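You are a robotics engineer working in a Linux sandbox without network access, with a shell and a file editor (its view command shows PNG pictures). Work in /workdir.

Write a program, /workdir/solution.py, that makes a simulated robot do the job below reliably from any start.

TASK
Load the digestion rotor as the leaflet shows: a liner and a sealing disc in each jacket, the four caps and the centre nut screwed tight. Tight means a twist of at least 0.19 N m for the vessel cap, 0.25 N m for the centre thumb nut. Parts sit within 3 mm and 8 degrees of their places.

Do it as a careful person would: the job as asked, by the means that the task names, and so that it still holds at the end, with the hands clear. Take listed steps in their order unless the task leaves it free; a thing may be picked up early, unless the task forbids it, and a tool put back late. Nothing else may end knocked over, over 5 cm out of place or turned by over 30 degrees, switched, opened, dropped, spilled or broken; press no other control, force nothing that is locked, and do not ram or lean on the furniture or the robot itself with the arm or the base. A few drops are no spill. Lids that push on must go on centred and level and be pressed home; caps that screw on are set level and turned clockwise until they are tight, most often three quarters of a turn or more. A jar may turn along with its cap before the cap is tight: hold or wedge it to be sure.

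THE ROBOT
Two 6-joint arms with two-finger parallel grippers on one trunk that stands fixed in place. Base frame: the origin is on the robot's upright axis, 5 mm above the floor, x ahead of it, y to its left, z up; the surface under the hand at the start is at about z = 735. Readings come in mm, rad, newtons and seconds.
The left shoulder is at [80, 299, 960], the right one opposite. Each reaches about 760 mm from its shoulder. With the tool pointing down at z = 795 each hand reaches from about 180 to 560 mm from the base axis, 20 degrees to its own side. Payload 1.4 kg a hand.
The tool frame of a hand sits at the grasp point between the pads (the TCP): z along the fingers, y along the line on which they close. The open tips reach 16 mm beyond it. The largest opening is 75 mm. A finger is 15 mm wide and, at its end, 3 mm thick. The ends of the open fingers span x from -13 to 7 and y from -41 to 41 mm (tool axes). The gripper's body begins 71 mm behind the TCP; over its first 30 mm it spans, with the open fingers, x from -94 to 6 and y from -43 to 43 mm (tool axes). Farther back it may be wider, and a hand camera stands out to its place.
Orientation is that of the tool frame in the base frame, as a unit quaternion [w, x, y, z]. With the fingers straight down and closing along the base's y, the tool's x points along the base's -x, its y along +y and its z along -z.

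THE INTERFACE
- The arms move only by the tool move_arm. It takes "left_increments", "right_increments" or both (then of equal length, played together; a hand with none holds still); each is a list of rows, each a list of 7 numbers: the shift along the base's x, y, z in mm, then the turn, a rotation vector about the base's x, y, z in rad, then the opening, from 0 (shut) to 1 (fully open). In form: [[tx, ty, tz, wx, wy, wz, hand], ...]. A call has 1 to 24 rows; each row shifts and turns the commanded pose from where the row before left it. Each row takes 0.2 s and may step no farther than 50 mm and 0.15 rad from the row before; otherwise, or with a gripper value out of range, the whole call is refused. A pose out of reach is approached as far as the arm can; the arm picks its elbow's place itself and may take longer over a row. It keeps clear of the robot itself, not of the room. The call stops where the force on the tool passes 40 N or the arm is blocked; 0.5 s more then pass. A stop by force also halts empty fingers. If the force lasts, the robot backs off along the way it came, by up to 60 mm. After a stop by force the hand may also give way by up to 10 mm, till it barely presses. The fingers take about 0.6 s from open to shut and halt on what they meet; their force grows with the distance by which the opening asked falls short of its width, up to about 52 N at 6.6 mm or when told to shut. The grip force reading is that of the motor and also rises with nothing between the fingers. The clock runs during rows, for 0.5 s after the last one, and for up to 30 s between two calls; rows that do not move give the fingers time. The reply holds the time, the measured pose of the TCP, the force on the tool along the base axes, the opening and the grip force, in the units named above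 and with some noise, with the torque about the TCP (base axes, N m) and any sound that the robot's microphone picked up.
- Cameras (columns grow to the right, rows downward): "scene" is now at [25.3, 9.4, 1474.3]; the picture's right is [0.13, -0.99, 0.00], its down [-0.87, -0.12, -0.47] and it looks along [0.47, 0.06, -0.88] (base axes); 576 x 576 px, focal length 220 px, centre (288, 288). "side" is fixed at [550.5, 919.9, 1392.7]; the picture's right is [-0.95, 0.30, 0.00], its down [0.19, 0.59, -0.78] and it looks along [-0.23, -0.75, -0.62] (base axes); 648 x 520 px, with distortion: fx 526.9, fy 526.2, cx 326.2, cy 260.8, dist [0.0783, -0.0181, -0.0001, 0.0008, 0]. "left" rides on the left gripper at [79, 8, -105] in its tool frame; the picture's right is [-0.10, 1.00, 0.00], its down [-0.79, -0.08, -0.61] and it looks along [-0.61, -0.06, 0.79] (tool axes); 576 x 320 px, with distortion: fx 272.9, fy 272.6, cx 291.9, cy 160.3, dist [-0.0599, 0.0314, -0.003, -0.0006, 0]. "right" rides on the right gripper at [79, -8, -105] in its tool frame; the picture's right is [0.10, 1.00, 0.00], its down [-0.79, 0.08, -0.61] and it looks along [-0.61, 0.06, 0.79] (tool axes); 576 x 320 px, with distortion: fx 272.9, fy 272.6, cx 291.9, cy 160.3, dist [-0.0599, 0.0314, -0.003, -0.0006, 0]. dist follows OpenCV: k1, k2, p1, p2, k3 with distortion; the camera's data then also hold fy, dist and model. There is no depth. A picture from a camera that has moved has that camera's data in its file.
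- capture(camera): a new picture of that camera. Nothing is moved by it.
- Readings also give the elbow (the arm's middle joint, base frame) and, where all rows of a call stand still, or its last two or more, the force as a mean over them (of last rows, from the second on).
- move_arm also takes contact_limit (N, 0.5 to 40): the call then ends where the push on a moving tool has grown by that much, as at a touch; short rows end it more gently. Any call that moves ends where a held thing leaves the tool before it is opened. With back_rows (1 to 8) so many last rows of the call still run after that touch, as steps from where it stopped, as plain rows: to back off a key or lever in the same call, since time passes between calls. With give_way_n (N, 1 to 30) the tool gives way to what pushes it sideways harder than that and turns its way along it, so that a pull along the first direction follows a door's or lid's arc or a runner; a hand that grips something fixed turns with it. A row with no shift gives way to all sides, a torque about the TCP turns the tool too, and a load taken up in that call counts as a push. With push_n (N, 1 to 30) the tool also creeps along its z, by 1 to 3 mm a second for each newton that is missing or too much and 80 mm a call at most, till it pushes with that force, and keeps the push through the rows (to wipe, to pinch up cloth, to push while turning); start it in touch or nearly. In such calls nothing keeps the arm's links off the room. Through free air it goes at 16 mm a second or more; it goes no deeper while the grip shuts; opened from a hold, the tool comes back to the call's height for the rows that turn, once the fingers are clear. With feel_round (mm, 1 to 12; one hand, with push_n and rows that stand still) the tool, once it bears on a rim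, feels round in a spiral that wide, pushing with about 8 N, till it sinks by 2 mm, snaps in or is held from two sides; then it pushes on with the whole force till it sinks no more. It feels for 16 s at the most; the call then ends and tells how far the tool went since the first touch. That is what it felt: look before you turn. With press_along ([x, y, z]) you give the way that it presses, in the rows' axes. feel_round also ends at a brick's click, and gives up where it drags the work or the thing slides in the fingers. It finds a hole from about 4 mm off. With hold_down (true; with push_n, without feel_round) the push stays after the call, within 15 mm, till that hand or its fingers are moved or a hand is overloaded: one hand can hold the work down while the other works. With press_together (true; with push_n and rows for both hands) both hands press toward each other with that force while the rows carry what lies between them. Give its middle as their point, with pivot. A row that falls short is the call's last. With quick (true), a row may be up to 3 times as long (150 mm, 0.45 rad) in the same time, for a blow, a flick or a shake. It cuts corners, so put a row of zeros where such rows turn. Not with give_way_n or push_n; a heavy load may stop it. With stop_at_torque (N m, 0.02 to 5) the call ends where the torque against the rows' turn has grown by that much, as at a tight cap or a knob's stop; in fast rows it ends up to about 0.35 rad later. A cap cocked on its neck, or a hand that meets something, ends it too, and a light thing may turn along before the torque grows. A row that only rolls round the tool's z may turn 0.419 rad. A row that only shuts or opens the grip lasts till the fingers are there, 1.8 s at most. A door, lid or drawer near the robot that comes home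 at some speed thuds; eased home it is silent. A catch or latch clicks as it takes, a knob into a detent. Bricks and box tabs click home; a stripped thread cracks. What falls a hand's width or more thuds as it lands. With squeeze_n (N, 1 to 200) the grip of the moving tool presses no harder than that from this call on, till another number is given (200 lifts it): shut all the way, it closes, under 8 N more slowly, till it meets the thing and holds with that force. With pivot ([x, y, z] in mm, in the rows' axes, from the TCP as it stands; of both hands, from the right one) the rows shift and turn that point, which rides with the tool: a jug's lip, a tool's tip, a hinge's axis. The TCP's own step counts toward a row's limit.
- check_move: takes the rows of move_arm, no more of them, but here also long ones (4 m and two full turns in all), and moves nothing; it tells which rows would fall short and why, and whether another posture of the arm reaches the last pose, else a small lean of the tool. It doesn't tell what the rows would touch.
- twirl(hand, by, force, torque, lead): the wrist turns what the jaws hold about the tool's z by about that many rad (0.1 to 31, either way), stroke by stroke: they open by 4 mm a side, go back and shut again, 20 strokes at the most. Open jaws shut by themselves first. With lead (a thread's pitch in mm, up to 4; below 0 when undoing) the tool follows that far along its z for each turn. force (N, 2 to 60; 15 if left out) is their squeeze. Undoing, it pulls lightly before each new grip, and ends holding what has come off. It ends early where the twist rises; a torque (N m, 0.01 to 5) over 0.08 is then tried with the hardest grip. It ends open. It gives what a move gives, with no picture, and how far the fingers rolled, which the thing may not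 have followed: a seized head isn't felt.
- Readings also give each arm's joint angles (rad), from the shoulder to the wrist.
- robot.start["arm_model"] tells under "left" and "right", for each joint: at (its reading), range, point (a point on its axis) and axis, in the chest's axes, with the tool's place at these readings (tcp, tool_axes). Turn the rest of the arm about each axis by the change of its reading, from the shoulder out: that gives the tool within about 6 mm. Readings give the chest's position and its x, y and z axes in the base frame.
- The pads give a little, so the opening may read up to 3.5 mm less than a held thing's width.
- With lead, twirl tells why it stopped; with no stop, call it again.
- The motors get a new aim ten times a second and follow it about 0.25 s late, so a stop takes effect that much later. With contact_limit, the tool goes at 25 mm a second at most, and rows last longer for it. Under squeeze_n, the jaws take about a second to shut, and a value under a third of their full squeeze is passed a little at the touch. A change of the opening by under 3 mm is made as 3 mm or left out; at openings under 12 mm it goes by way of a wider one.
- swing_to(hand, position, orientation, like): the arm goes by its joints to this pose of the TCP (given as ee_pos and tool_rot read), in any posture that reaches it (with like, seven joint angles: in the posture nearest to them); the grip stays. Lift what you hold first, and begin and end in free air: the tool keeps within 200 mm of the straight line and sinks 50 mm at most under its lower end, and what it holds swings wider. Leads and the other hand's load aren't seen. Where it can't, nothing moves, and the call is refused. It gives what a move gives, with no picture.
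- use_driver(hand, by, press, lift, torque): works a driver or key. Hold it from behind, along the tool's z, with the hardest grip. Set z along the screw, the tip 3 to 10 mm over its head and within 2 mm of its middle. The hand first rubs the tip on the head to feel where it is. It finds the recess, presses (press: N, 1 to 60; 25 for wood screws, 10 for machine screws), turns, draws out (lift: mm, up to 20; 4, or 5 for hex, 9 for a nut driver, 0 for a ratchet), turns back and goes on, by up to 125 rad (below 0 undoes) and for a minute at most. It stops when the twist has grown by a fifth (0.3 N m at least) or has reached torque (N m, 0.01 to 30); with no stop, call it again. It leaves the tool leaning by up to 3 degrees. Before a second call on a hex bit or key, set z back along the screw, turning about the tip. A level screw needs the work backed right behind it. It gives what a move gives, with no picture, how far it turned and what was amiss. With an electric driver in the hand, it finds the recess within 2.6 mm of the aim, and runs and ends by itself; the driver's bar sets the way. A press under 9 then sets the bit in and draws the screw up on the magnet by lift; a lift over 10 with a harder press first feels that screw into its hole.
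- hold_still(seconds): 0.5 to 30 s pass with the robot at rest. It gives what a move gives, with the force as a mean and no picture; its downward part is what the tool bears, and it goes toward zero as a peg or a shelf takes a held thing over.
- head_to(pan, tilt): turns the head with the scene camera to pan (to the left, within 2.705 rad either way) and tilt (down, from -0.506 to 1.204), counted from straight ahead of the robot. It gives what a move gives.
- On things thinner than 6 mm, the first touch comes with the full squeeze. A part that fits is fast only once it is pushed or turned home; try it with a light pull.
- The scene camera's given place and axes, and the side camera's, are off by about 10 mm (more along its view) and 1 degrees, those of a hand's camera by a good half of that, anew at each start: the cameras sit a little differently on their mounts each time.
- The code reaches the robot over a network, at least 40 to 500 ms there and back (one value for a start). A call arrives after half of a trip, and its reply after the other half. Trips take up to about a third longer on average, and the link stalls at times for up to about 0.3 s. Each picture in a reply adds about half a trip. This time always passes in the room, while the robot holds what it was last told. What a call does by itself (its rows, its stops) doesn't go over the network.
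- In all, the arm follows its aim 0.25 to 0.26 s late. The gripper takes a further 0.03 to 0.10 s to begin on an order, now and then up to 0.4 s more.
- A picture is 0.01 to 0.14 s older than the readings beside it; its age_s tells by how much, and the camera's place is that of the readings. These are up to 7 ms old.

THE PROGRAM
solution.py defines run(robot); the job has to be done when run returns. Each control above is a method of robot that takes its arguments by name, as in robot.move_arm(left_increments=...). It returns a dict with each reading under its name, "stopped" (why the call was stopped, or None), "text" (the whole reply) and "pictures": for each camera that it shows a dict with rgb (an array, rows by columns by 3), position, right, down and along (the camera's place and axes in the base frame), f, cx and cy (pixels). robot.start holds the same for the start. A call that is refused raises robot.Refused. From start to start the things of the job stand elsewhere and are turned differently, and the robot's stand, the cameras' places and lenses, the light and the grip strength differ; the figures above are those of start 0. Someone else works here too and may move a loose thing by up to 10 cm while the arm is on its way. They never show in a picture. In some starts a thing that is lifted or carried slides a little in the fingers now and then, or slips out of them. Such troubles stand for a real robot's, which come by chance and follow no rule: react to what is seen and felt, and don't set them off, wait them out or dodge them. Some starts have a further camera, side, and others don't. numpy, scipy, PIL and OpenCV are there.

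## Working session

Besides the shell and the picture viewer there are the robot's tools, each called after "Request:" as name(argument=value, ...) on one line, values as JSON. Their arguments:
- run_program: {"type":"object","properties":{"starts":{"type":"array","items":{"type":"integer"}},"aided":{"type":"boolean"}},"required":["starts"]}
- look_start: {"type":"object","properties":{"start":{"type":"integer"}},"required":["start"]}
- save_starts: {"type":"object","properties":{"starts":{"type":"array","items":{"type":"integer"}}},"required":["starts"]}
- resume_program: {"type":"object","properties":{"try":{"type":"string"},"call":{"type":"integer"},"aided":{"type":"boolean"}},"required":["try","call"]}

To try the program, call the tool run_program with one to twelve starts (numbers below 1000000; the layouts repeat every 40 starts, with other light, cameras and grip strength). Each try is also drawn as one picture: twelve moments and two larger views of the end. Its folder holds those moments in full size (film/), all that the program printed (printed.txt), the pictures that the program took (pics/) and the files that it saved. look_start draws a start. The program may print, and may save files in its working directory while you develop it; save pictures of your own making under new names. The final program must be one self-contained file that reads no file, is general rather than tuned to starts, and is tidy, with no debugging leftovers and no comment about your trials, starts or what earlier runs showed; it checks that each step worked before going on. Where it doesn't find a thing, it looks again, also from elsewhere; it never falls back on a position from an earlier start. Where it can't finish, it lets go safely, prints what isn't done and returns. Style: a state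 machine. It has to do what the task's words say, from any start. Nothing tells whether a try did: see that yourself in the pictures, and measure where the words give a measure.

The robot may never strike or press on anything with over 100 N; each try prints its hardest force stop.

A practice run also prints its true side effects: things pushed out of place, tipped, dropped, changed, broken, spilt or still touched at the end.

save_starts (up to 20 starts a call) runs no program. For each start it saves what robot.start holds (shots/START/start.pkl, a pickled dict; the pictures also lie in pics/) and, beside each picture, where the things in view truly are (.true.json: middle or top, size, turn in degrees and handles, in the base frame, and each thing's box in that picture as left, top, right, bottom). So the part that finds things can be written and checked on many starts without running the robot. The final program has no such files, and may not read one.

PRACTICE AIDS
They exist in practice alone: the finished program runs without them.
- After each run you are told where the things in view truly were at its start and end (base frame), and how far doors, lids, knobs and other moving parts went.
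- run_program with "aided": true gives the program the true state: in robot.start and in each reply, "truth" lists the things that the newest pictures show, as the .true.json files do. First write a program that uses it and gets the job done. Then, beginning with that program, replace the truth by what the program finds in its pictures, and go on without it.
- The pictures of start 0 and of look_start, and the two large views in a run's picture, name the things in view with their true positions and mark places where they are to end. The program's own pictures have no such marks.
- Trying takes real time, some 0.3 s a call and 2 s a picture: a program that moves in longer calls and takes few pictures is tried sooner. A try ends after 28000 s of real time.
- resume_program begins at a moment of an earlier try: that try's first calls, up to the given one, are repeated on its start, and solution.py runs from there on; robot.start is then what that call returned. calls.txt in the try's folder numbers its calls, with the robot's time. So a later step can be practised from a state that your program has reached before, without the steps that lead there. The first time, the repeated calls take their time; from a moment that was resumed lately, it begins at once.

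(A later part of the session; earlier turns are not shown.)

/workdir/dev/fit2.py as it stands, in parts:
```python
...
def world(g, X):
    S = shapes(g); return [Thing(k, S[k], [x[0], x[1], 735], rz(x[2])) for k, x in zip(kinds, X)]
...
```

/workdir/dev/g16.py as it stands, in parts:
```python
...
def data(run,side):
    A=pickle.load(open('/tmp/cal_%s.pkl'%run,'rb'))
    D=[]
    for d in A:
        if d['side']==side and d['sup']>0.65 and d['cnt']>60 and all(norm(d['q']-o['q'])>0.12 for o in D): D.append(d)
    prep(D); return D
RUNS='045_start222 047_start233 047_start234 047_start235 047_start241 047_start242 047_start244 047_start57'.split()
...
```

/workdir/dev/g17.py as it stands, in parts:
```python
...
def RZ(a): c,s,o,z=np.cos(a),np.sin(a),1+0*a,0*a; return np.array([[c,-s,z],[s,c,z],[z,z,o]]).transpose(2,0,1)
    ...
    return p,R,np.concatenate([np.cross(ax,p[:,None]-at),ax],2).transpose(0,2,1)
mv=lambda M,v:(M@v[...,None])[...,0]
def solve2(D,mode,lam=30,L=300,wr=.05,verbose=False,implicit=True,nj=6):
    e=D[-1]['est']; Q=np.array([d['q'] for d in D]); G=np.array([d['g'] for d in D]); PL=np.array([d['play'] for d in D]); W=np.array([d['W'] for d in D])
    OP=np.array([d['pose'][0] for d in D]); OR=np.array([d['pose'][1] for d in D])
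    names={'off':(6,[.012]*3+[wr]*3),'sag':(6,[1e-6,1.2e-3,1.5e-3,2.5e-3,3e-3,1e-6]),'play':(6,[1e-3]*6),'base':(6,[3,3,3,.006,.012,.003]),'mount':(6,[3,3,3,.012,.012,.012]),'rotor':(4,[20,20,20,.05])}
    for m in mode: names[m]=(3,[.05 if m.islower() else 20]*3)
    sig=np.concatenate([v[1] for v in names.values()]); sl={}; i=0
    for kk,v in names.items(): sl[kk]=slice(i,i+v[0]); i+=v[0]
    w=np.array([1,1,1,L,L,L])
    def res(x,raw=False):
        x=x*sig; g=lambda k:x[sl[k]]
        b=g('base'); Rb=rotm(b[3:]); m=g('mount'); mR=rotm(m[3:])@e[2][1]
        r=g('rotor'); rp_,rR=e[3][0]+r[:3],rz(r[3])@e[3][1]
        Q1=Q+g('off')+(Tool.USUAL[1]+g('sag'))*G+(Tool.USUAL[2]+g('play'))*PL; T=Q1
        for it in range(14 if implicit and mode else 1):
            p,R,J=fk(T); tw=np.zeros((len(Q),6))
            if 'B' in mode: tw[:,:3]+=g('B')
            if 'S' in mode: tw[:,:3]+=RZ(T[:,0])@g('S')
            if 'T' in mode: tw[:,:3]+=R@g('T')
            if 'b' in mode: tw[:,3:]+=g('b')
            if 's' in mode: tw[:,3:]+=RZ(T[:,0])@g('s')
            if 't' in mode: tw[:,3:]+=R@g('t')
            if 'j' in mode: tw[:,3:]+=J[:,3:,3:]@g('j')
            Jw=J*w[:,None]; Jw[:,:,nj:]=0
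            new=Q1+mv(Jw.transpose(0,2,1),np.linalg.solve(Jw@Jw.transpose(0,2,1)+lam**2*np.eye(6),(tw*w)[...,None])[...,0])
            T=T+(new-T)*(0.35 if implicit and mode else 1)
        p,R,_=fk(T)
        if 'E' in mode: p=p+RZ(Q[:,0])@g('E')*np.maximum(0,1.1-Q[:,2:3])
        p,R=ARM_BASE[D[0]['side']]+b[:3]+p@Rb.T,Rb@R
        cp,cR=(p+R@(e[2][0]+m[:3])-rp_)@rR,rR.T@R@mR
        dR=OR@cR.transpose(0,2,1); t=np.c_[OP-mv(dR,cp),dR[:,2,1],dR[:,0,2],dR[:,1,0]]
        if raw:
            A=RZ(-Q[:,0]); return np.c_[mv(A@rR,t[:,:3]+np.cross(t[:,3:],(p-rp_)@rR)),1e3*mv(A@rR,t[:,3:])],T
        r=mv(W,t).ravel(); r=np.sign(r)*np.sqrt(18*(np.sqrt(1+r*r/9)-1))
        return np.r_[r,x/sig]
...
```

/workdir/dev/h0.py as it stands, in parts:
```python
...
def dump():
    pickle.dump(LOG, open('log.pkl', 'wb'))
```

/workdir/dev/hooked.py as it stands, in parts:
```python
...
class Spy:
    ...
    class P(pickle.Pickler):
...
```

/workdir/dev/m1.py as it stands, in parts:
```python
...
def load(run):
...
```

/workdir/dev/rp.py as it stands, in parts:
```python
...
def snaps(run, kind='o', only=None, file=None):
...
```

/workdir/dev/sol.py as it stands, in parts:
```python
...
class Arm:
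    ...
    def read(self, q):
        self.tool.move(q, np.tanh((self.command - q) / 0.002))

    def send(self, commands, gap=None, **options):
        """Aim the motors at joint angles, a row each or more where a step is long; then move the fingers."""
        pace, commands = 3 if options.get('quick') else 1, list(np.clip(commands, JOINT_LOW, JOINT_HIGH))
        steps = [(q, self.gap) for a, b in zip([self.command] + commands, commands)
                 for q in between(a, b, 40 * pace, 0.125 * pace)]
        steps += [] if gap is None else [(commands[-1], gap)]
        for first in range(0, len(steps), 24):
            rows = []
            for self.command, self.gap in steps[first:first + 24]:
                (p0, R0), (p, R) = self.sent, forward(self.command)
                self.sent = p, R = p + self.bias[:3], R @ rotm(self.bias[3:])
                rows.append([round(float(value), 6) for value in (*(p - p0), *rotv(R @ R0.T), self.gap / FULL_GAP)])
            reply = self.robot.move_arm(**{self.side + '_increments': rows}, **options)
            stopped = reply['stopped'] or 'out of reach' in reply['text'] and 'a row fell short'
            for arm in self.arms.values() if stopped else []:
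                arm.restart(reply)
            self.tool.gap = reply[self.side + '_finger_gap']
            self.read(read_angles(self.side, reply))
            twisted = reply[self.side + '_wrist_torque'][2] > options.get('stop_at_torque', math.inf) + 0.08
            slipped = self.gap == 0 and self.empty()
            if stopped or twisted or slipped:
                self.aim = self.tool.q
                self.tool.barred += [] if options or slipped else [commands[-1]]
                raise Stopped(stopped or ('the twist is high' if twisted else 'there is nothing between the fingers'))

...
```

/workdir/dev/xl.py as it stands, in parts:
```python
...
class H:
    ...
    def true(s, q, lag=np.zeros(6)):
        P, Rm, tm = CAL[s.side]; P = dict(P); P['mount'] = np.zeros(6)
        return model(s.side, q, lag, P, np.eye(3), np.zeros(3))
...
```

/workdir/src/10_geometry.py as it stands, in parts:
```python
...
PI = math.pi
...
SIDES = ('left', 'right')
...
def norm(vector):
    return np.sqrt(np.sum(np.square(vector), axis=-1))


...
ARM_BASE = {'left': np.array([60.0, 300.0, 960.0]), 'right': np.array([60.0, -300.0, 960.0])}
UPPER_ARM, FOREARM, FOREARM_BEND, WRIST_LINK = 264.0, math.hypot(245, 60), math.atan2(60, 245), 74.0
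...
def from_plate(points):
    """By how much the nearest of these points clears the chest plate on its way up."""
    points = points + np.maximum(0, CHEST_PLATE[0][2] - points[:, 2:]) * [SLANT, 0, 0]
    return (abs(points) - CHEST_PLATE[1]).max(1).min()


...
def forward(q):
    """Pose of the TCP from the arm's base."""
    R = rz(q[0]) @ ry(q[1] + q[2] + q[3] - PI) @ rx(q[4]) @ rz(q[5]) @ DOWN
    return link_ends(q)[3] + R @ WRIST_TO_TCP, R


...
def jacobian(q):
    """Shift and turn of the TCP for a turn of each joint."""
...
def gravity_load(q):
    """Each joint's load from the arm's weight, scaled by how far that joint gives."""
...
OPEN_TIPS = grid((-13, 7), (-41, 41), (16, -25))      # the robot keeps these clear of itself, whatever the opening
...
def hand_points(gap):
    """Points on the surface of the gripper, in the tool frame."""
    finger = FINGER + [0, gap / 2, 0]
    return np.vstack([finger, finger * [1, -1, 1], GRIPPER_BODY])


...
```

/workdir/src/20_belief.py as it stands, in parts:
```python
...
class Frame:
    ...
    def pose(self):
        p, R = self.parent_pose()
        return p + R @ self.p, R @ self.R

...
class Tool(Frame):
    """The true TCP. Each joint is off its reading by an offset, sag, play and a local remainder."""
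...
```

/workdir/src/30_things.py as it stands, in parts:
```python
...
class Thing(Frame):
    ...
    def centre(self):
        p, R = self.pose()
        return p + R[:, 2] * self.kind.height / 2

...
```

```bash
cd /workdir && ls shots | tr '\n' ' '; ls shots/4 shots/4/pics; python -c "
import json;d=json.load(open('shots/4/pics/000_scene.true.json'));print(str(d)[:700])"; grep -n "" runs/047_start244/out.txt | sed -n 1,60p | cut -c1-220; cat dev/rp.py
```

```text
0 1 10 1036 11 12 13 14 15 16 17 18 19 2 20 21 22 23 24 25 26 27 28 29 3 30 31 32 33 34 35 36 37 38 39 4 40 5 51 57 6 7 76 8 9 shots/4:
pics
start.pkl

shots/4/pics:
000_left.json
000_left.png
000_left.true.json
000_right.json
000_right.png
000_right.true.json
000_scene.json
000_scene.png
000_scene.true.json
000_side.json
000_side.png
000_side.true.json
{'time_s': 0.0, 'things': [{'name': 'pressure jacket', 'centre': [303.0, 433.0, 783.0], 'size': [38.0, 40.0, 80.0], 'yaw': 6.0, 'tilt': 0, 'foot_top_z': [743.0, 823.0], 'box': [138, 305, 164, 327]}, {'name': 'sample liner', 'centre': [522.0, 442.0, 779.0], 'size': [34.0, 34.0, 72.0], 'yaw': -99.0, 'tilt': 0, 'foot_top_z': [743.0, 815.0], 'box': [159, 248, 177, 268]}, {'name': 'sealing disc', 'centre': [458.0, 168.0, 752.0], 'size': [33.0, 33.0, 18.0], 'yaw': -117.0, 'tilt': 0, 'foot_top_z': [743.0, 761.0], 'box': [241, 275, 251, 285]}, {'name': 'pressure jacket', 'centre': [416.0, 413.0, 783.0], 'size': [38.0, 40.0, 80.0], 'yaw': 76.0, 'tilt': 0, 'foot_top_z': [743.0, 823.0], 'box': [157, 27
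1:== #0 t0 w0 survey
2:     #1 move l n14 t4 p [ 226.8  514.4 1059.9] e [-2.7  0.6  1.1] [ 3  0 -6  9 11  0] F [-2 -3 -5] Tz 0.09 gap 75.1
3:     #2 move r n14 t8 p [ 229.9 -513.  1059.6] e [0.3 0.7 0.9] [ 0  2 -7  7  5  2] F [ 5 -3  4] Tz -0.11 gap 75.1
4:   #3 look scene cpu0.3 bench 742.9 rotor [438.9   8.2] 1.432 r89
5:      found shield[ 503. -250.   -0.] s0.98 lean0 jacket[297. 447.  -0.] s0.92 lean0 jacket[412. 426.   0.] s0.99 lean0 jacket[265. 249.   0.] s0.94 lean0 jacket[614. 234.  -0.] s0.87 lean0 cap[ 289. -155.   -0.] s1.00
6:     #4 move r n23 t16 p [428.2 -57.6 920.6] e [2.  0.2 2. ] [ -2  -6   2 -10  -2 -11] F [-1 -1  1] Tz -0.07 gap 75.1
7:   #5 look right cpu0.2 bench 736.6 rotor [435.5   4.6] -1.710 r95 d74
8:     #6 move r n17 t21 p [377.9  37.1 922.4] e [1.2 0.8 1. ] [ -1   4 -10   3   1   8] F [2 0 2] Tz 0.09 gap 75.1
9:   #7 look right cpu0.2 bench 736.4 rotor [435.    3.1] -1.707 r92 s96 j84 d89 d86
10:     #8 move r n24 t27 p [ 269.8 -498.4 1055.9] e [40.2 15.3 -2.8] [144  58 -43 -12 -22 -75] F [ 3 -2  4] Tz -0.08 gap 75.1
11:     #9 move r n4 t29 p [ 228.5 -514.2 1059.9] e [-1.2 -0.4  1.3] [-2  0 -5  5 -2  7] F [ 3 -2  2] Tz -0.07 gap 75.1
12:     #10 move l n24 t35 p [358.1 -17.4 920.1] e [-0.7 -1.7 35.2] [ -2 -31 -96 120  -5 -10] F [ 1 -1  0] Tz 0.0 gap 75.1
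13:     #11 move l n3 t36 p [358.3 -16.7 885.9] e [-0.6 -1.1  1.1] [ -1  -8   9 -12  -5  -8] F [0 0 2] Tz -0.03 gap 75.1
14:   #12 look left cpu0.2 bench 739.0 rotor [441.4  -1.6] -1.708 r92 s97 d87 d77 d80
15:     #13 move l n17 t41 p [437.2  88.7 879.1] e [ 1.   0.2 -1. ] [  2  10 -12   8  -1   3] F [-6  2 -1] Tz 0.06 gap 75.1
16:   #14 look left cpu0.2 bench 737.3 rotor [444.9  -3.9] -1.720 r90 c100 d77
17:== #14 t41 w34 search
18:     #15 move l n23 t47 p [ 229.2  511.6 1053.4] e [-0.4 -2.2 -5.3] [-2  4 16 -1 -3 -3] F [ 1 -1 -2] Tz -0.05 gap 75.1
19:   #16 look scene cpu0.3 bench 737.0 rotor [445.  -4.] -1.719 r87 s95 j96 j97 j93 j84 c99 c99 c99 c99 d100 d100 d100 d100 l99 l99 l98 l87 n100
20:      found missing [] cpu0.0
21:     #17 move r n23 t54 p [ 576.8 -545.9  906.3] e [1.8 0.  0.9] [  1  -4  12 -21   5   6] F [-5  3  0] Tz -0.03 gap 75.1
22:   #18 look right cpu0.1 bench 736.9 rotor [445.2  -4.1] -1.719 !l[ 701. -582.]
23:      found missing ['liner'] cpu2.2
24:     #19 move r n24 t62 p [ 224.4 -511.6 1059.3] e [-5.1  2.1  0.6] [ -3 -22  18  -1 -13  -2] F [0 1 0] Tz -0.07 gap 75.1
25:     #20 move r n1 t63 p [ 225.6 -512.7 1053.5] e [-4.   1.  -5.2] [ -1   2  17   3 -14  -2] F [ 0  2 -2] Tz -0.05 gap 75.1
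26:   #21 look scene cpu0.3 bench 736.8 rotor [445.3  -4.1] -1.719 r88 s95 j96 j98 j95 j84 c99 c99 c99 c100 d100 d100 d100 d100 l98 l99 l97 n100
27:      found liner[609.  54.  -0.] s0.97 lean0 missing [] cpu0.1
28:== #21 t63 w56 choose
29:   #22 look scene cpu0.3 bench 736.6 rotor [445.5  -4.1] -1.720 r88 s95 j96 j97 j94 j84 c99 c99 c99 c100 d100 d100 d100 d100 l96 l99 l98 l96 n100
30:== #22 t63 w72 inspect jacket 3 [274.4 236.8 736.6] right cost 0.0 tilt 0.50 yaw 1.18 
31:     #23 move r n24 t75 p [383.    9.4 987.9] e [ 168.5 -158.2   34.1] [-486 -176  138   61   -8    4] F [-3 -4  0] Tz -0.02 gap 75.1
32:     #24 move r n8 t78 p [215.6 168.7 956.1] e [1.1 1.  2.3] [-3  0 -9  2  3 -8] F [1 1 1] Tz 0.02 gap 75.1
33:   #25 look right cpu0.1 bench 739.7 rotor [444.1  -4.9] -1.723 j96 j98 d86 d93 l89 l99
34:      FLATS True 1.12
35:== #25 t78 w83 approach jacket 3 [273.1 237.  739.7] right cost 0.0 tilt 0.50 yaw 1.18 
36:     #26 move r n5 t82 p [257.  260.8 884.8] e [-0.3  1.7  1.2] [ 1  3 -9  1  0 -2] F [1 2 1] Tz -0.02 gap 56.0
37:   #27 look right cpu0.2 bench 742.8 rotor [443.7  -5.3] -1.722 j99 j99 d93 l92 l88 l93
38:== #27 t82 w87 grasp jacket 3 [272.3 235.8 742.9] right cost 0.0 tilt 0.50 yaw 1.18 
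39:     #28 move r n6 t85 p [256.4 255.3 839.5] e [-1.4 -1.6 -0.3] [ 0 -8 15 -5  4  0] F [0 1 3] Tz 0.04 gap 56.0
40:   #29 look right cpu0.1 bench 743.2 rotor [443.6  -5.4] -1.722 j90 j94 j92 d81 l89 l98
41:      FLATS True 0.53
42:     #30 move r n1 t87 p [256.9 256.1 837.3] e [-0.2 -0.8 -2.1] [-1  6 -6  8  3  4] F [0 0 0] Tz 0.07 gap 56.0
43:     #31 move r n1 t88 p [253.4 257.2 836.4] e [-0.6 -1.4 -4.1] [-1  5  4 -1  3  4] F [ 1  3 -2] Tz 0.01 gap 56.0
44:     #32 move r n1 t89 p [254.8 258.1 839.6] e [ 0.7 -0.6 -1.1] [-1 -1  6 -6 -1  4] F [ 0  1 -2] Tz 0.01 gap 56.0
45:     #33 move r n2 t91 p [254.5 257.  838.6] e [ 0.4 -1.7 -2.1] [-2  0  6 -1  1  4] F [2 5 1] Tz 0.06 gap 36.8
46:     #34 move r n5 t92 p [253.4 253.2 872. ] e [-0.9 -2.9 -6.7] [ 0 10  0 10  0  0] F [-1 -3 -4] Tz -0.03 gap 36.8
47:== #34 t92 w95 carry jacket 3 [270.1 231.  776.9] right cost 0.0 tilt 0.50 yaw 1.18 
48:     #35 move r n17 t97 p [394.1 -22.2 884.1] e [-3.  -1.9 -2.9] [ 4  1  4  9 -9 -2] F [0 0 1] Tz 0.0 gap 36.8
49:== #35 t97 w100 align jacket 3 [394.9 -40.3 795.1] right cost 0.0 tilt 0.50 yaw 0.76 
50:   #36 look right cpu0.2 bench 745.2 rotor [442.6  -5.8] -1.725 r90 j82 j87 d79 d74 l94 l77 l72
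51:      held [-2.6  0.1 -0.8] lean 1.1 sup 0.83
52:     #37 move r n4 t99 p [392.7 -24.9 867.2] e [-3.  -2.5 -2.8] [ 3 -1  7  7 -9  1] F [0 1 1] Tz 0.0 gap 36.8
53:     #38 move r n1 t100 p [393.4 -25.2 867.9] e [-2.5 -2.9 -2.2] [-3 -1  5  9  3  3] F [-4 -3 -2] Tz -0.01 gap 36.8
54:     #39 move r n1 t101 p [395.2 -20.5 870.9] e [0.6 0.2 0.4] [-1  0 -1 -1  1  1] F [-2 -2 -1] Tz 0.03 gap 36.8
55:   #40 look right cpu0.2 bench 745.3 rotor [442.5  -5.9] -1.725 r86 j74 j86 d75 d79 l96 l83 l78
56:      held [-2.5  0.1 -0.9] lean 0.2 sup 0.75
57:== #40 t101 w106 insert jacket 3 [398.6 -38.1 782.2] right cost 0.0 tilt 0.50 yaw 0.76 
58:     #41 move r n7 t104 p [395.7 -21.4 854.3] e [ 1.3 -0.7  0.1] [-4  1 -2  0  2 -1] F [1 0 2] Tz 0.03 gap 36.8
59:     #42 move r n2 t105 p [396.4 -21.8 848.4] e [ 1.4 -0.2  2.1] [-3 -4 -1  0  2 -2] F [0 1 7] Tz -0.09 gap 36.8
60:== #42 t105 w110 release jacket 3 [399.3 -37.9 760.3] right cost 0.0 tilt 0.50 yaw 0.76 
import os; os.environ['OMP_NUM_THREADS']='1'; os.environ['OPENBLAS_NUM_THREADS']='1'
import hooked as S, pickle, io, sys, glob
from hooked import *
from PIL import Image
class _Dropper: pass
_Dropper.__module__="hooked"; S._Dropper=_Dropper
def one(run,n): return next(snaps(run,'o',None,'o%04d.pkl'%n))
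def snaps(run, kind='o', only=None, file=None):
    folder=glob.glob(('/workdir/dev/ds/' if file else '/workdir/runs/')+run)[0]
    cache={}
    class U(pickle.Unpickler):
        def persistent_load(s,k):
            if k=='robot': return None
            if k=='view': return 'old view'
            if k=='spots': return None
            if k=='clutter':
                c=Clutter.__new__(Clutter); c.field=np.load(folder+'/clutter.npy',mmap_mode='r'); return c
            if k.startswith('kind:'): return next(x for x in LEAFLET_ORDER+(ROTOR,) if x.name==k[5:])
            return getattr(S,k[6:])
    with open(folder+'/'+(file or 'snaps.pkl'),'rb') as f:
        while True:
            try: n,b=pickle.load(f)
            except EOFError: return
            if n[0] in kind and (only is None or int(n[1:]) in only):
                j,e=U(io.BytesIO(b)).load()
                if j.world.clutter: j.world.clutter.bench=j.world.bench
                W=j.world
                if W.spots is None:
                    if 'sp' not in cache and W.bench_edges: sp=workspace(2.7); cache['sp']=sp[W.from_edge(sp)>-50]
                    W.spots=cache.get('sp',None) if W.bench_edges else workspace(2.7)
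                yield int(n[1:]),j,e
def save(ims,cols,f='/workdir/v/a.png'):
    h=max(i.shape[0] for i in ims); w=max(i.shape[1] for i in ims)
    ims=[np.pad(i,((0,h-i.shape[0]),(0,w-i.shape[1]),(0,0))) for i in ims]
    while len(ims)%cols: ims.append(0*ims[0])
    Image.fromarray(np.vstack([np.hstack(ims[i:i+cols]) for i in range(0,len(ims),cols)])).save(f)
def crop(W,v,t,sc=5,size=(90,150),gamma=.7):
    im=overlay(S,W,v,sc); c=v.project(t.centre())
    if v.camera.parent is not W.head: c=np.array([v.width,v.height])-1-c
    im=np.pad(im,((500,500),(500,500),(0,0))); x,y=(c*sc).astype(int)+500
    return (255*(im[y-size[1]*sc//2:y+size[1]*sc//2,x-size[0]*sc//2:x+size[0]*sc//2]/255)**gamma).astype(np.uint8)
def raw(W,v,c,sc=2,size=(130,150),gamma=.7):
    im=np.clip(v.rgb,0,255).astype(np.uint8); c=v.project(c)
    if v.camera.parent is not W.head: im=im[::-1,::-1]; c=np.array([v.width,v.height])-1-c
    im=np.pad(im,((500,500),(500,500),(0,0))); x,y=np.clip(c,-300,800).astype(int)+500
    im=cv2.resize(im[y-size[1]//2:y+size[1]//2,x-size[0]//2:x+size[0]//2],None,fx=sc,fy=sc,interpolation=cv2.INTER_CUBIC)
    return (255*(im/255)**gamma).astype(np.uint8)
def label(im,t):
    im=np.ascontiguousarray(im); cv2.putText(im,t,(3,12),0,.45,(255,255,0),1,cv2.LINE_AA); return im
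```

```bash
cd /workdir/dev && cat > g18.py <<'E'
from rp import *
import re,json
rows=[]
for f in sorted(glob.glob('/workdir/runs/04[5-7]*/snaps.pkl')):
    run=f.split('/')[-2]; st=int(run.split('start')[1])
    things=json.load(open('/workdir/shots/%d/pics/000_scene.true.json'%(st%40)))['things']
    TP=np.array([t['centre'] for t in things])
    txt=open(f.replace('snaps.pkl','out.txt')).read()
    ns={int(m.group(1)) for m in re.finditer(r'== #(\d+) t\d+ w\d+ grasp',txt)}
    seen=set()
    try:
      for n,j,e in snaps(run,'s',ns):
        part=j.plan.part; k=j.world.parts.index(part)
        if k in seen: continue
        seen.add(k); c=part.centre(); d=norm(TP-c); i=d.argmin()
        if d[i]>30 or part.kind.name.split()[-1] not in things[i]['name']: continue
        T=j.arm.tool; p,R=T.pose()
        rows.append(dict(run=run,n=n,side=T.side,q=T.q,play=T.play,p=p+TP[i]-c-ARM_BASE[T.side],R=R,shift=c-TP[i],err=T.errors))
    except Exception as x: print(run,x)
pickle.dump(rows,open('/tmp/abs.pkl','wb')); print(len(rows))
E
time python g18.py; python -c "
import json
for a in (17,57,36,76): print(json.load(open('/workdir/shots/%d/pics/000_scene.true.json'%a))['things'][0])"
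```

```text
558
{'name': 'pressure jacket', 'centre': [228.0, 206.0, 774.0], 'size': [38.0, 40.0, 80.0], 'yaw': -48.0, 'tilt': 0, 'foot_top_z': [734.0, 814.0], 'box': [237, 302, 252, 320]}
{'name': 'pressure jacket', 'centre': [228.0, 206.0, 777.0], 'size': [38.0, 40.0, 80.0], 'yaw': -48.0, 'tilt': 0, 'foot_top_z': [737.0, 817.0], 'box': [225, 320, 246, 345]}
{'name': 'pressure jacket', 'centre': [263.0, 627.0, 787.0], 'size': [38.0, 40.0, 80.0], 'yaw': 2.0, 'tilt': 0, 'foot_top_z': [747.0, 827.0], 'box': [111, 270, 138, 296]}
{'name': 'pressure jacket', 'centre': [263.0, 627.0, 773.0], 'size': [38.0, 40.0, 80.0], 'yaw': 2.0, 'tilt': 0, 'foot_top_z': [733.0, 813.0], 'box': [131, 280, 147, 304]}
real	0m5.323s
user	0m1.623s
sys	0m2.907s
```

```bash
cd /workdir/dev && cat > g19.py <<'E'
from rp import *
np.set_printoptions(precision=2,suppress=True,linewidth=220)
rows=pickle.load(open('/tmp/abs.pkl','rb'))
G={}
for r in rows: G.setdefault((r['run'],r['side']),[]).append(r)
X=[];Y=[];S=[]
I=lambda v:np.rint(v).astype(int)
for k,g in G.items():
    err=g[-1]['err']; off=np.r_[0,0,0,err[0][1:4].sum(),err[0][4:]]
    for r in g:
        r['off']=off; r['c']=(r['p']-forward(r['q']+off+Tool.USUAL[1]*gravity_load(r['q'])+Tool.USUAL[2]*r['play'])[0])[:2]
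    C=np.array([r['c'] for r in g if r['q'][2]>1.0])
    if len(C)<3: continue
    X.append(off[3:]); Y.append(np.median(C,0)); S.append(k[1])
    print(k,I(off[3:]*1e3),I(np.median(C,0)),'sd',C.std(0).round(1),'shift',I(np.median([r['shift'] for r in g],0))[:2],' '.join('%.1f/%.1f:%s'%(r['q'][0],r['q'][2],I(r['c'])) for r in sorted(g,key=lambda r:r['q'][0])) if abs(off[3])>.07 else '')
X,Y,S=map(np.array,(X,Y,S))
for s in SIDES:
    A=np.c_[X,np.ones(len(X))][S==s]; B=np.linalg.lstsq(A,Y[S==s],rcond=None)[0]; print(s,B.T,(Y[S==s]-A@B).std(0),X[S==s].std(0))
E
python g19.py
```

```text
('045_start212', 'left') [ 50  -4 -30] [12 -2] sd [1.1 1. ] shift [-4  1] 
('045_start212', 'right') [33  3  4] [ 9 -2] sd [1.7 0.7] shift [-5  0] 
('045_start213', 'left') [-14  32 -18] [-3 -5] sd [0.7 1.3] shift [5 4] 
('045_start213', 'right') [-16  -1 -36] [-3 -1] sd [0.6 0.6] shift [3 2] 
('045_start214', 'left') [ 26 -13   8] [6 1] sd [2.  1.1] shift [3 1] 
('045_start215', 'left') [ 50 -15 -41] [12 -1] sd [1.1 1.7] shift [-7  5] 
('045_start216', 'left') [ 30  30 -24] [ 7 -6] sd [1.4 0.7] shift [-1  2] 
('045_start216', 'right') [-2 -5  2] [1 1] sd [0.4 1. ] shift [0 0] 
('045_start217', 'left') [86  9 50] [21 -1] sd [1.  1.2] shift [-9 -1] -0.9/2.2:[23  1] -0.8/0.9:[21  2] -0.7/2.6:[21 -1] -0.6/2.4:[21  0] 0.1/2.2:[21 -1] 0.2/1.5:[20 -1] 0.4/1.5:[19 -2] 0.5/2.5:[20 -1] 0.8/1.6:[20 -2] 0.9/2.4:[21 -1] 1.1/2.1:[21 -3]
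('045_start217', 'right') [  8 -18  50] [2 5] sd [0.3 0.5] shift [-7 -3] 
('045_start218', 'left') [-6  5 -7] [-1 -1] sd [0.9 0.8] shift [ 4 -4] 
('045_start219', 'left') [-22 -15  24] [-5  3] sd [1.4 0.6] shift [ 6 -2] 
('045_start220', 'left') [ 52 -66  -6] [13  9] sd [3.5 1.3] shift [0 1] 
('045_start220', 'right') [-16  15  60] [-2 -1] sd [1.1 1.4] shift [ 2 -2] 
('045_start221', 'right') [-99 -10  54] [-21   4] sd [0.9 0.8] shift [16 -5] -0.1/1.2:[-19   5] 0.2/1.2:[-21   5] 0.2/2.1:[-21   4] 0.4/1.3:[-22   4] 0.9/1.1:[-21   3] 1.1/1.4:[-21   3]
('045_start221', 'left') [-58   9  25] [-13   0] sd [1.5 1.2] shift [16 -3] 
('045_start222', 'left') [ 14 -35 -71] [4 3] sd [1.  1.3] shift [ 1 -5] 
('045_start222', 'right') [96  4 62] [23  1] sd [1.7 2. ] shift [-3 -5] -0.9/2.4:[22  4] -0.3/2.5:[24  4] 0.0/2.0:[23  2] 0.4/1.1:[20 -1] 0.4/0.7:[12 -7] 0.8/1.0:[23  0] 0.9/2.1:[25  1] 1.0/1.3:[26 -1] 1.1/0.9:[25 -1]
('045_start223', 'left') [-17 -13  12] [-4  3] sd [1.3 0.7] shift [ 8 -1] 
('046_start137', 'left') [89  9 57] [22 -1] sd [1.1 3. ] shift [-11   0] -0.9/2.2:[23  1] -0.7/2.5:[22 -1] -0.5/2.5:[22  0] 0.0/2.2:[22  0] 0.2/1.8:[21  0] 0.4/2.5:[22 -1] 0.4/1.6:[20 -1] 0.5/2.0:[19  9] 0.7/1.8:[22 -2] 1.0/2.4:[22 -2] 1.0/1.8:[22 -1]
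('046_start177', 'left') [90 10 52] [21 -1] sd [9.3 7.2] shift [-11  -1] -1.0/1.5:[21  0] -0.8/0.9:[19  0] -0.7/2.6:[22  0] -0.6/2.4:[21  0] -0.2/2.3:[-12 -20] 0.1/2.2:[22 -1] 0.3/1.8:[20  0] 0.3/2.0:[16 15] 0.5/2.5:[21 -1] 0.5/1.1:[21 -2] 0.8/1.6:[21 -2] 1.0/2.5:[21 -2] 1.1/2.1:[21 -2]
('046_start177', 'right') [ 11 -21  42] [3 5] sd [0.7 1.6] shift [-5 -3] 
('046_start224', 'left') [-88 -19 -32] [-20   4] sd [1.  1.2] shift [12 -5] -0.9/1.9:[-18   5] -0.4/1.2:[-19   5] -0.3/1.7:[-20   4] -0.0/2.1:[-21   2] 0.0/2.6:[-20   4] 0.1/1.9:[-21   2] 0.2/0.8:[-17   1]
('046_start224', 'right') [ 61 -19   4] [13  3] sd [1.3 1.8] shift [ 5 -9] 
('046_start225', 'left') [-58  10   5] [-14  -2] sd [0.5 0.6] shift [12 -4] 
('046_start225', 'right') [ 63  11 -39] [16 -3] sd [0.3 0.2] shift [ 3 -4] 
('046_start226', 'left') [36 25  9] [ 9 -3] sd [1.  0.7] shift [-1  0] 
('046_start227', 'left') [ 30  19 -27] [ 7 -5] sd [0.7 1. ] shift [-1  5] 
('046_start227', 'right') [-18  -7 -19] [-3  0] sd [0.5 0.8] shift [2 6] 
('046_start228', 'left') [ 57 -60 -23] [15  7] sd [2.5 1.3] shift [-1 -3] 
('046_start228', 'right') [ -5  -1 -22] [ 0 -1] sd [0.6 1.1] shift [-2 -5] 
('046_start229', 'left') [-72  -1   9] [-16   0] sd [1.  0.9] shift [ 6 -3] -0.8/2.0:[-16   2] -0.8/1.0:[-18   0] -0.7/2.2:[-16   1] -0.4/2.5:[-17   1] -0.3/2.2:[-15   0] 0.0/2.3:[-17   0] 0.3/2.2:[-17   0] 0.4/2.6:[-15  -1] 0.4/1.5:[-18   1] 0.6/2.0:[-16  -1]
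('046_start229', 'right') [ 30  -1 -21] [8 0] sd [0.4 0.8] shift [-3 -8] 
('046_start230', 'left') [ 23 -17  -2] [6 2] sd [1.4 0.6] shift [-3  0] 
('046_start231', 'left') [-31   3   9] [-7  0] sd [0.4 0.5] shift [4 3] 
('046_start232', 'left') [ 10 -15   4] [1 3] sd [0.5 0.3] shift [ 6 -5] 
('046_start232', 'right') [  5 -56  79] [-1  9] sd [3.4 2.6] shift [ 2 -7] 
('046_start57', 'left') [86  9 51] [21 -1] sd [6.2 3.6] shift [-10  -2] -1.0/1.5:[20  0] -0.9/2.2:[21  1] -0.8/0.9:[20  2] -0.7/2.5:[21 -1] -0.5/2.5:[21 -1] 0.1/2.2:[21 -1] 0.2/2.5:[-2 -7] 0.2/1.4:[20  0] 0.4/1.4:[19 -2] 0.5/2.5:[20 -1] 0.5/2.1:[21 10] 0.8/1.6:[21 -2] 1.0/2.5:[22 -3] 1.1/2.1:[21 -2]
('047_start137', 'left') [86 10 58] [21 -1] sd [1.  1.3] shift [-12   1] -0.9/2.2:[21  0] -0.8/0.9:[18  0] -0.7/2.5:[23  1] -0.5/2.5:[21 -1] -0.2/2.2:[23  1] 0.0/2.1:[21  0] 0.2/1.8:[21 -1] 0.4/2.5:[20 -1] 0.4/1.6:[19 -2] 0.7/1.8:[21 -2] 1.0/1.8:[21 -2] 1.1/2.3:[22 -3]
('047_start137', 'right') [ 15 -19  49] [3 4] sd [0.1 0.6] shift [-4 -1] 
('047_start177', 'left') [86  9 49] [20  0] sd [1.9 4.6] shift [-10  -3] -0.9/2.2:[22  1] -0.8/0.9:[18  0] -0.7/2.6:[22  0] -0.5/2.5:[21 -1] 0.0/2.2:[22 -1] 0.1/2.1:[22 -1] 0.2/1.8:[20  0] 0.3/2.0:[15 15] 0.5/2.5:[20  0] 0.5/1.4:[19  0] 0.8/1.6:[20 -2] 1.0/2.5:[22 -4] 1.1/2.1:[20 -3]
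('047_start177', 'right') [ 14 -19  47] [3 4] sd [0.1 0.7] shift [-6 -3] 
('047_start233', 'left') [-36 -38  19] [-11   8] sd [1.9 1.1] shift [ 7 -3] 
('047_start233', 'right') [ 85 -13   9] [19  4] sd [1.2 1. ] shift [-2 -4] 0.1/1.0:[18  6] 0.2/1.8:[20  3] 0.3/0.6:[ 3 13] 0.4/2.3:[20  4] 0.7/2.4:[20  3] 0.8/1.8:[18  4] 0.9/0.7:[12  4] 1.0/1.5:[17  3]
('047_start234', 'left') [-31 -29  57] [-7  7] sd [0.6 0.4] shift [ 6 -2] 
('047_start234', 'right') [ 45 -49 -31] [10  7] sd [2.2 1. ] shift [ 2 -4] 
('047_start235', 'right') [128  -1 -40] [28 -3] sd [4.8 1.8] shift [-6 -9] -0.7/1.1:[23 -3] -0.5/1.4:[28 -2] -0.4/2.4:[31 -4] -0.1/1.0:[16 -7] 0.1/2.2:[31 -4] 0.2/1.0:[17 -7] 0.3/0.8:[16 -9] 0.6/2.2:[29 -2] 0.7/1.1:[24 -3] 0.8/1.8:[27  0] 1.0/0.7:[23 -2]
('047_start236', 'left') [-15 -17  37] [-3  4] sd [1.3 0.5] shift [ 5 -3] 
('047_start241', 'right') [  29   36 -103] [10 -9] sd [1.5 1.5] shift [0 0] 
('047_start242', 'left') [33  4  8] [ 8 -1] sd [0.1 1.2] shift [ 1 -1] 
('047_start242', 'right') [-8 -2 77] [-1  3] sd [0.9 1.4] shift [ 0 -2] 
('047_start243', 'left') [-4 25 33] [-1 -3] sd [1.  0.7] shift [ 5 -1] 
('047_start244', 'right') [100 -19  28] [26  5] sd [0.6 0.4] shift [-11  -7] -0.4/2.0:[26  4] -0.2/1.5:[25  5] 0.2/2.7:[26  5] 0.3/2.3:[26  5] 1.2/0.9:[20  3]
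('047_start244', 'left') [-51 -44 -28] [-12   6] sd [1.9 1.3] shift [ 4 -5] 
('047_start257', 'left') [86 10 59] [21  0] sd [3.4 1.7] shift [-11   2] -1.0/1.5:[21  1] -0.8/0.9:[18  1] -0.7/2.5:[22  0] -0.5/2.5:[20  0] -0.1/2.2:[22  2] 0.0/2.1:[21  0] 0.2/1.6:[20  0] 0.4/1.6:[19 -1] 0.5/2.5:[20  0] 0.5/1.9:[9 3] 0.7/1.8:[21 -3] 0.9/2.5:[21 -3] 1.0/1.8:[21 -2]
('047_start57', 'left') [83 11 52] [20 -1] sd [1.1 3.2] shift [-11  -1] -1.0/1.5:[18  0] -0.8/0.9:[18  0] -0.7/2.5:[20  0] -0.5/2.5:[20  0] -0.2/2.2:[22  0] 0.1/2.1:[21 -1] 0.2/1.4:[19 -2] 0.5/1.4:[20 -5] 0.5/2.0:[22  8] 0.5/2.5:[20 -2] 0.8/1.6:[21 -3] 1.0/2.5:[22 -4] 1.1/2.1:[21 -3]
('047_start57', 'right') [ 22 -19  48] [5 6] sd [0.6 0.6] shift [-6 -2] 
left [[ 236.82    0.39    1.67    0.24]
 [ -11.76 -155.56   35.56   -0.25]] [0.58 0.56] [0.05 0.02 0.03]
right [[ 224.44   49.37    2.13    1.21]
 [  -0.23 -159.83   33.39   -0.21]] [0.93 0.83] [0.05 0.02 0.05]
```

```bash
cd /workdir/dev && python - <<'E'
s=open('g17.py').read()
s=s.replace("implicit=True,nj=6):","implicit=False,nj=6,cap=None,ar=.012):").replace("[.012]*3+[wr]*3","[ar]*3+[wr]*3")
s=s.replace("        if 'E' in mode:","""        if cap:
            c=-JR@g('off')[3:]; cc=c+(g('G') if 'G' in mode else 0)
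            sh=np.minimum(1,cap*np.sin(np.minimum(1.5,Q[:,2]-FOREARM_BEND))/np.cos((Q[:,2]-FOREARM_BEND)/2)/(1e-6+abs(RZ(Q[:,0])[:,:,0]@cc)))
            p=p+c-cc*(1-sh[:,None])
        if 'E' in mode:""")
s=s.replace("mv=lambda","JR=jacobian(np.array([0,.5,1.5,PI-2,0,0]))[:3,3:]\nmv=lambda")
open('g17.py','w').write(s)
E
time OMP_NUM_THREADS=1 python -c "
from g17 import *
print(JR)
for run in RUNS:
 for side in SIDES:
  D=data(run,side); print(run,side,round(solve2(D,'')),round(solve2(D,'E')),[[round(solve2(D,m,cap=c)) for c in (12,16,20,24,28,34)] for m in ('','G')])
  solve2(D,'G',cap=20,verbose=1)
"
```

```text
[[-240.3    0.     0. ]
 [   0.   166.3  -44. ]
 [  44.     0.     0. ]]
045_start222 left 26 26 [[26, 26, 26, 26, 26, 26], [26, 26, 26, 26, 26, 26]]
    G cost 26 off [ -1.1   2.1   7.1 -13.  -36.1 -68.3] sag [ 0.   0.4 -0.   0.8 -0.2 -0. ] base [  0.   -0.1   0.    1.  -20.9  -0.1] rotor [-1.2  5.9 -1.2  6.5] G [0. 0. 0.]
045_start222 right 138 107 [[118, 107, 104, 103, 115, 127], [95, 93, 94, 96, 98, 114]]
    G cost 94 off [-3.8  7.3 -0.8 87.   4.8 61. ] sag [-0.   0.2  0.2  0.1 -0.5  0. ] base [ -0.1  -0.1   0.   -2.3 -18.9  -0.1] rotor [ 2.2  4.8 -0.2 19.2] G [-2.4  3.9  4.6]
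047_start233 left 26 19 [[29, 26, 24, 23, 24, 26], [21, 21, 21, 21, 21, 26]]
    G cost 21 off [ -1.4   3.6  -1.8 -41.7 -34.5  17. ] sag [ 0.   0.  -0.6 -0.  -0.6  0. ] base [  0.   -0.1  -0.1   4.  -18.   -0.1] rotor [-1.8  5.3  4.2  7.9] G [ -5.8 -13.3   0. ]
047_start233 right 434 206 [[272, 261, 249, 248, 254, 272], [196, 183, 177, 177, 179, 189]]
    G cost 177 off [-3.3 -8.6  0.4 86.2 -9.1 15.7] sag [-0.   1.  -0.1 -1.7  2.8 -0. ] base [  0.   -0.1  -0.1  -0.5 -21.6  -0.2] rotor [-1.1  5.3  4.9 39.2] G [ -0.  -12.1   3.6]
047_start234 left 22 20 [[30, 25, 23, 22, 21, 22], [21, 21, 21, 21, 21, 21]]
    G cost 21 off [ -0.2  -1.2  -4.2 -41.7 -26.2  57.4] sag [-0.   0.1 -0.1 -0.2 -1.9  0. ] base [  0.1  -0.1  -0.1   0.9 -11.7  -0. ] rotor [-4.2  3.1  4.1  4.1] G [-2.  -8.5  1.1]
047_start234 right 77 74 [[85, 77, 74, 73, 73, 76], [69, 70, 70, 70, 69, 69]]
    G cost 70 off [ -0.3   3.8  -3.2  41.6 -49.4 -28.4] sag [-0.   0.3 -0.2 -0.  -0.3  0. ] base [ -0.   -0.1  -0.1   1.  -17.5  -0. ] rotor [ 0.   3.7  2.6 -7.7] G [-1.2 -2.9  6.9]
047_start235 left 6 5 [[6, 6, 6, 6, 6, 6], [6, 6, 6, 6, 6, 6]]
    G cost 6 off [ -2.    3.1   0.5   1.2 -12.4 -27.8] sag [-0.  -0.1 -0.   0.5 -0.2 -0. ] base [ -0.1  -0.1  -0.   -1.8 -16.1  -0.1] rotor [ 5.3  4.   1.2 11.7] G [0. 0. 0.]
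047_start235 right 322 168 [[264, 219, 192, 179, 185, 213], [129, 117, 116, 121, 132, 154]]
    G cost 116 off [ -3.5  -3.8   4.1 121.5   2.4 -40.5] sag [ 0.   0.9  0.5 -1.7  3.7 -0. ] base [ -0.1  -0.1   0.  -10.2 -19.9  -0. ] rotor [ 3.7  5.1 -1.7  0.6] G [-7.3 10.4  3.9]
047_start241 left 12 11 [[12, 12, 12, 12, 12, 12], [12, 12, 12, 12, 12, 12]]
    G cost 12 off [  0.   -6.5   9.7 -26.7   5.3   6. ] sag [ 0.   0.1  0.3  0.4 -0.1  0. ] base [  0.    0.   -0.   -2.  -12.9  -0. ] rotor [-1.5 -0.   1.6  4.5] G [0. 0. 0.]
047_start241 right 82 79 [[82, 82, 82, 82, 82, 82], [82, 82, 82, 82, 82, 82]]
    G cost 82 off [ -1.1   2.3   3.5  27.6  39.9 -97.5] sag [-0.   0.2 -0.4 -0.7  0.3 -0. ] base [  0.1   0.   -0.1  -1.8 -22.   -0.1] rotor [-2.9 -1.2  3.6 19.9] G [0. 0. 0.]
047_start242 left 40 39 [[40, 40, 40, 40, 40, 40], [39, 40, 40, 40, 40, 40]]
    G cost 40 off [-0.5  7.3 -7.3 23.6  3.7  8. ] sag [-0.   0.1 -0.4  0.7  0.1 -0. ] base [ -0.   -0.   -0.   -0.2 -12.1  -0. ] rotor [2.1 1.3 0.6 0.1] G [0. 0. 0.]
047_start242 right 71 69 [[71, 71, 71, 71, 71, 71], [71, 71, 71, 71, 71, 71]]
    G cost 71 off [ -0.3   6.6   9.3 -22.1  -3.3  76.1] sag [ 0.   0.  -0.4  0.1  0.  -0. ] base [  0.   -0.1  -0.    0.2 -18.8  -0. ] rotor [-1.1  2.5  0.7 -3.8] G [0. 0. 0.]
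047_start244 left 90 64 [[88, 81, 77, 77, 79, 85], [45, 44, 44, 45, 46, 46]]
    G cost 44 off [ -1.7  -1.7  -4.5 -50.6 -43.9 -24.9] sag [-0.   0.1 -0.4 -0.2 -2.2 -0. ] base [-0.  -0.1  0.1  2.  -6.3 -0.1] rotor [ 0.5  6.1 -2.7 10.4] G [ -9.3 -18.6   2.3]
047_start244 right 249 68 [[151, 110, 82, 75, 85, 108], [93, 72, 62, 60, 68, 84]]
    G cost 62 off [ -2.5  -9.1  -4.5 106.9 -20.4  25.1] sag [-0.   0.5 -0.2 -0.2  0.1 -0. ] base [ 0.1 -0.   0.  -2.2 -8.4 -0.1] rotor [-4.4  1.4 -1.7 14.4] G [-7.9  3.2 -0.8]
047_start57 left 67 63 [[110, 81, 66, 63, 68, 67], [63, 63, 62, 62, 62, 67]]
    G cost 62 off [-0.3 -6.1  1.4 88.5 10.1 49.2] sag [-0.   0.3 -0.3  0.3 -1.2 -0. ] base [ -0.2  -0.    0.  -10.6  -6.7  -0. ] rotor [10.4  0.6 -0.8 -5.5] G [-1.1  2.9  2.9]
047_start57 right 25 23 [[25, 25, 25, 25, 25, 25], [25, 25, 25, 25, 25, 25]]
    G cost 25 off [  1.8   6.5   6.8   0.6 -19.7  49.3] sag [ 0.  -0.1 -0.2 -0.3  1.6 -0. ] base [ -0.2  -0.1   0.   -3.2 -20.2   0.1] rotor [ 9.   2.4 -1.5 -8.7] G [0. 0. 0.]
real	0m27.269s
user	0m27.160s
sys	0m0.060s
```

```bash
cd /workdir/dev && ls -t | head -30 | tr '\n' ' '; echo; cat g8.py g9.py; cd ..; grep -h -i "itself\|own body\|self" runs/04*/out.txt | cut -c1-260 | head -20
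```

```text
g17.py g19.py g18.py g16.py g15.py g14.py g13.py g12.py g11.py g10.py hooked.py sol.py e.py g9.py g8.py g7.py g6.py g5.py g4.py g3.py g2.py g1.py f4.py x.py f5.py f3.py f2.py f1.py T_drop2.py e6s.py 
from rp import *
np.set_printoptions(precision=1,suppress=True,linewidth=200)
for n,j,(name,pic,a,k,tr) in snaps('047_start244','o',[609,622,624]):
    W=j.world; T=W.tools[name]; B=W.belief
    print(n,'errors',(T.errors*1e3).round(1).tolist(),'cam',W.cameras[name].p, 'base',T.parent.p)
    print('   sd',(np.sqrt(np.diag(B.cov)[T.slot])*1e3).round(1))
    sh=[t for t in W.parts if t.kind is SHIELD][0]
    v=W.view(name,pic)
    print('   plain',W.fit(v,W.rotor).support, W.fit(v,sh).support)
    rest=slice(T.slot.stop-6,T.slot.stop); B.cov[rest,rest]+=np.eye(6)*0.02**2
    for t in (W.rotor,sh,W.rotor):
        f=W.fit(v,t,None,(12,9,6,4,2.5,2)); W.adopt(v,f.means,f.cov); print('   loose',t.kind.name,round(f.support,2),T.errors[3]*1e3,W.rotor.p,sh.p)
from rp import *
np.set_printoptions(precision=2,suppress=True,linewidth=200)
rows=[]
for f in sorted(glob.glob('/workdir/runs/04[3-7]*/moves.pkl')):
    last=None; ms=[]
    with open(f,'rb') as h:
        while True:
            try: ms.append(pickle.load(h))
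            except EOFError: break
    for a,b in zip(ms,ms[1:]):
        if 'stop_at_torque' in b[3] and 'stop_at_torque' not in a[3]:
            qa,qb=a[6],b[6]
            rows.append((f.split('/')[-2],a[0],a[5][2],b[5][2],(forward(qa)[0]-forward(a[5])[0])[2],forward(qb)[0][2]-forward(qa)[0][2],norm((forward(qb)[0]-forward(b[5])[0])[:2]) if not b[4]['stopped'] and len(b[3][b[2]+'_increments'])<24 else 0,joint_margin(a[5])))
A=np.array([r[2:] for r in rows])
print(len(A)); print(np.percentile(A,[0,1,5,25,50,75,95,99,100],axis=0))
for lo,hi in ((0,.45),(.45,.55),(.55,.65),(.65,.8),(.8,1),(1,3)):
    m=(A[:,0]>=lo)&(A[:,0]<hi); print(lo,hi,m.sum(),'sunk',np.percentile(A[m,2],[0,5,50]),'lift',np.percentile(A[m,3],[50,95,100]),'side',np.percentile(A[m,4],[50,95,100]))
print(Counter(r[0] for r in rows if min(r[2:4])<0.6))
print([r[:2] for r in rows if r[5]>6])
```

```bash
cd /workdir/dev && cat > g20.py <<'E'
from rp import *
np.set_printoptions(precision=2,suppress=True,linewidth=200)
for f in sorted(glob.glob('/workdir/runs/04[3-7]*/moves.pkl')):
    ms=[]
    with open(f,'rb') as h:
        while True:
            try: ms.append(pickle.load(h))
            except EOFError: break
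    for m in ms:
        def fp(q):
            p,R=forward(q); p=p+ARM_BASE[m[2]]; P=OPEN_TIPS@R.T+p; H=hand_points(50)@R.T+p
            return round(from_plate(P)),round(from_plate(H)),P[P[:,0].argmin()].round()
        short='out of reach' in m[4]['text'] or m[4]['stopped'] and 'torque' not in m[4]['stopped']
        if short or fp(m[5])[0]<-1:
            print(f.split('/')[-2],m[0],m[2],'aim',fp(m[5]),'at',fp(m[6]),'SHORT '+m[4]['text'][:230].replace('\n',' ') if short else '')
E
python g20.py | cut -c1-330 | head -70
```

```text
Traceback (most recent call last):
  File "/workdir/dev/g20.py", line 13, in <module>
    short='out of reach' in m[4]['text'] or m[4]['stopped'] and 'torque' not in m[4]['stopped']
                            ~~~~^^^^^^^^
KeyError: 'text'
```

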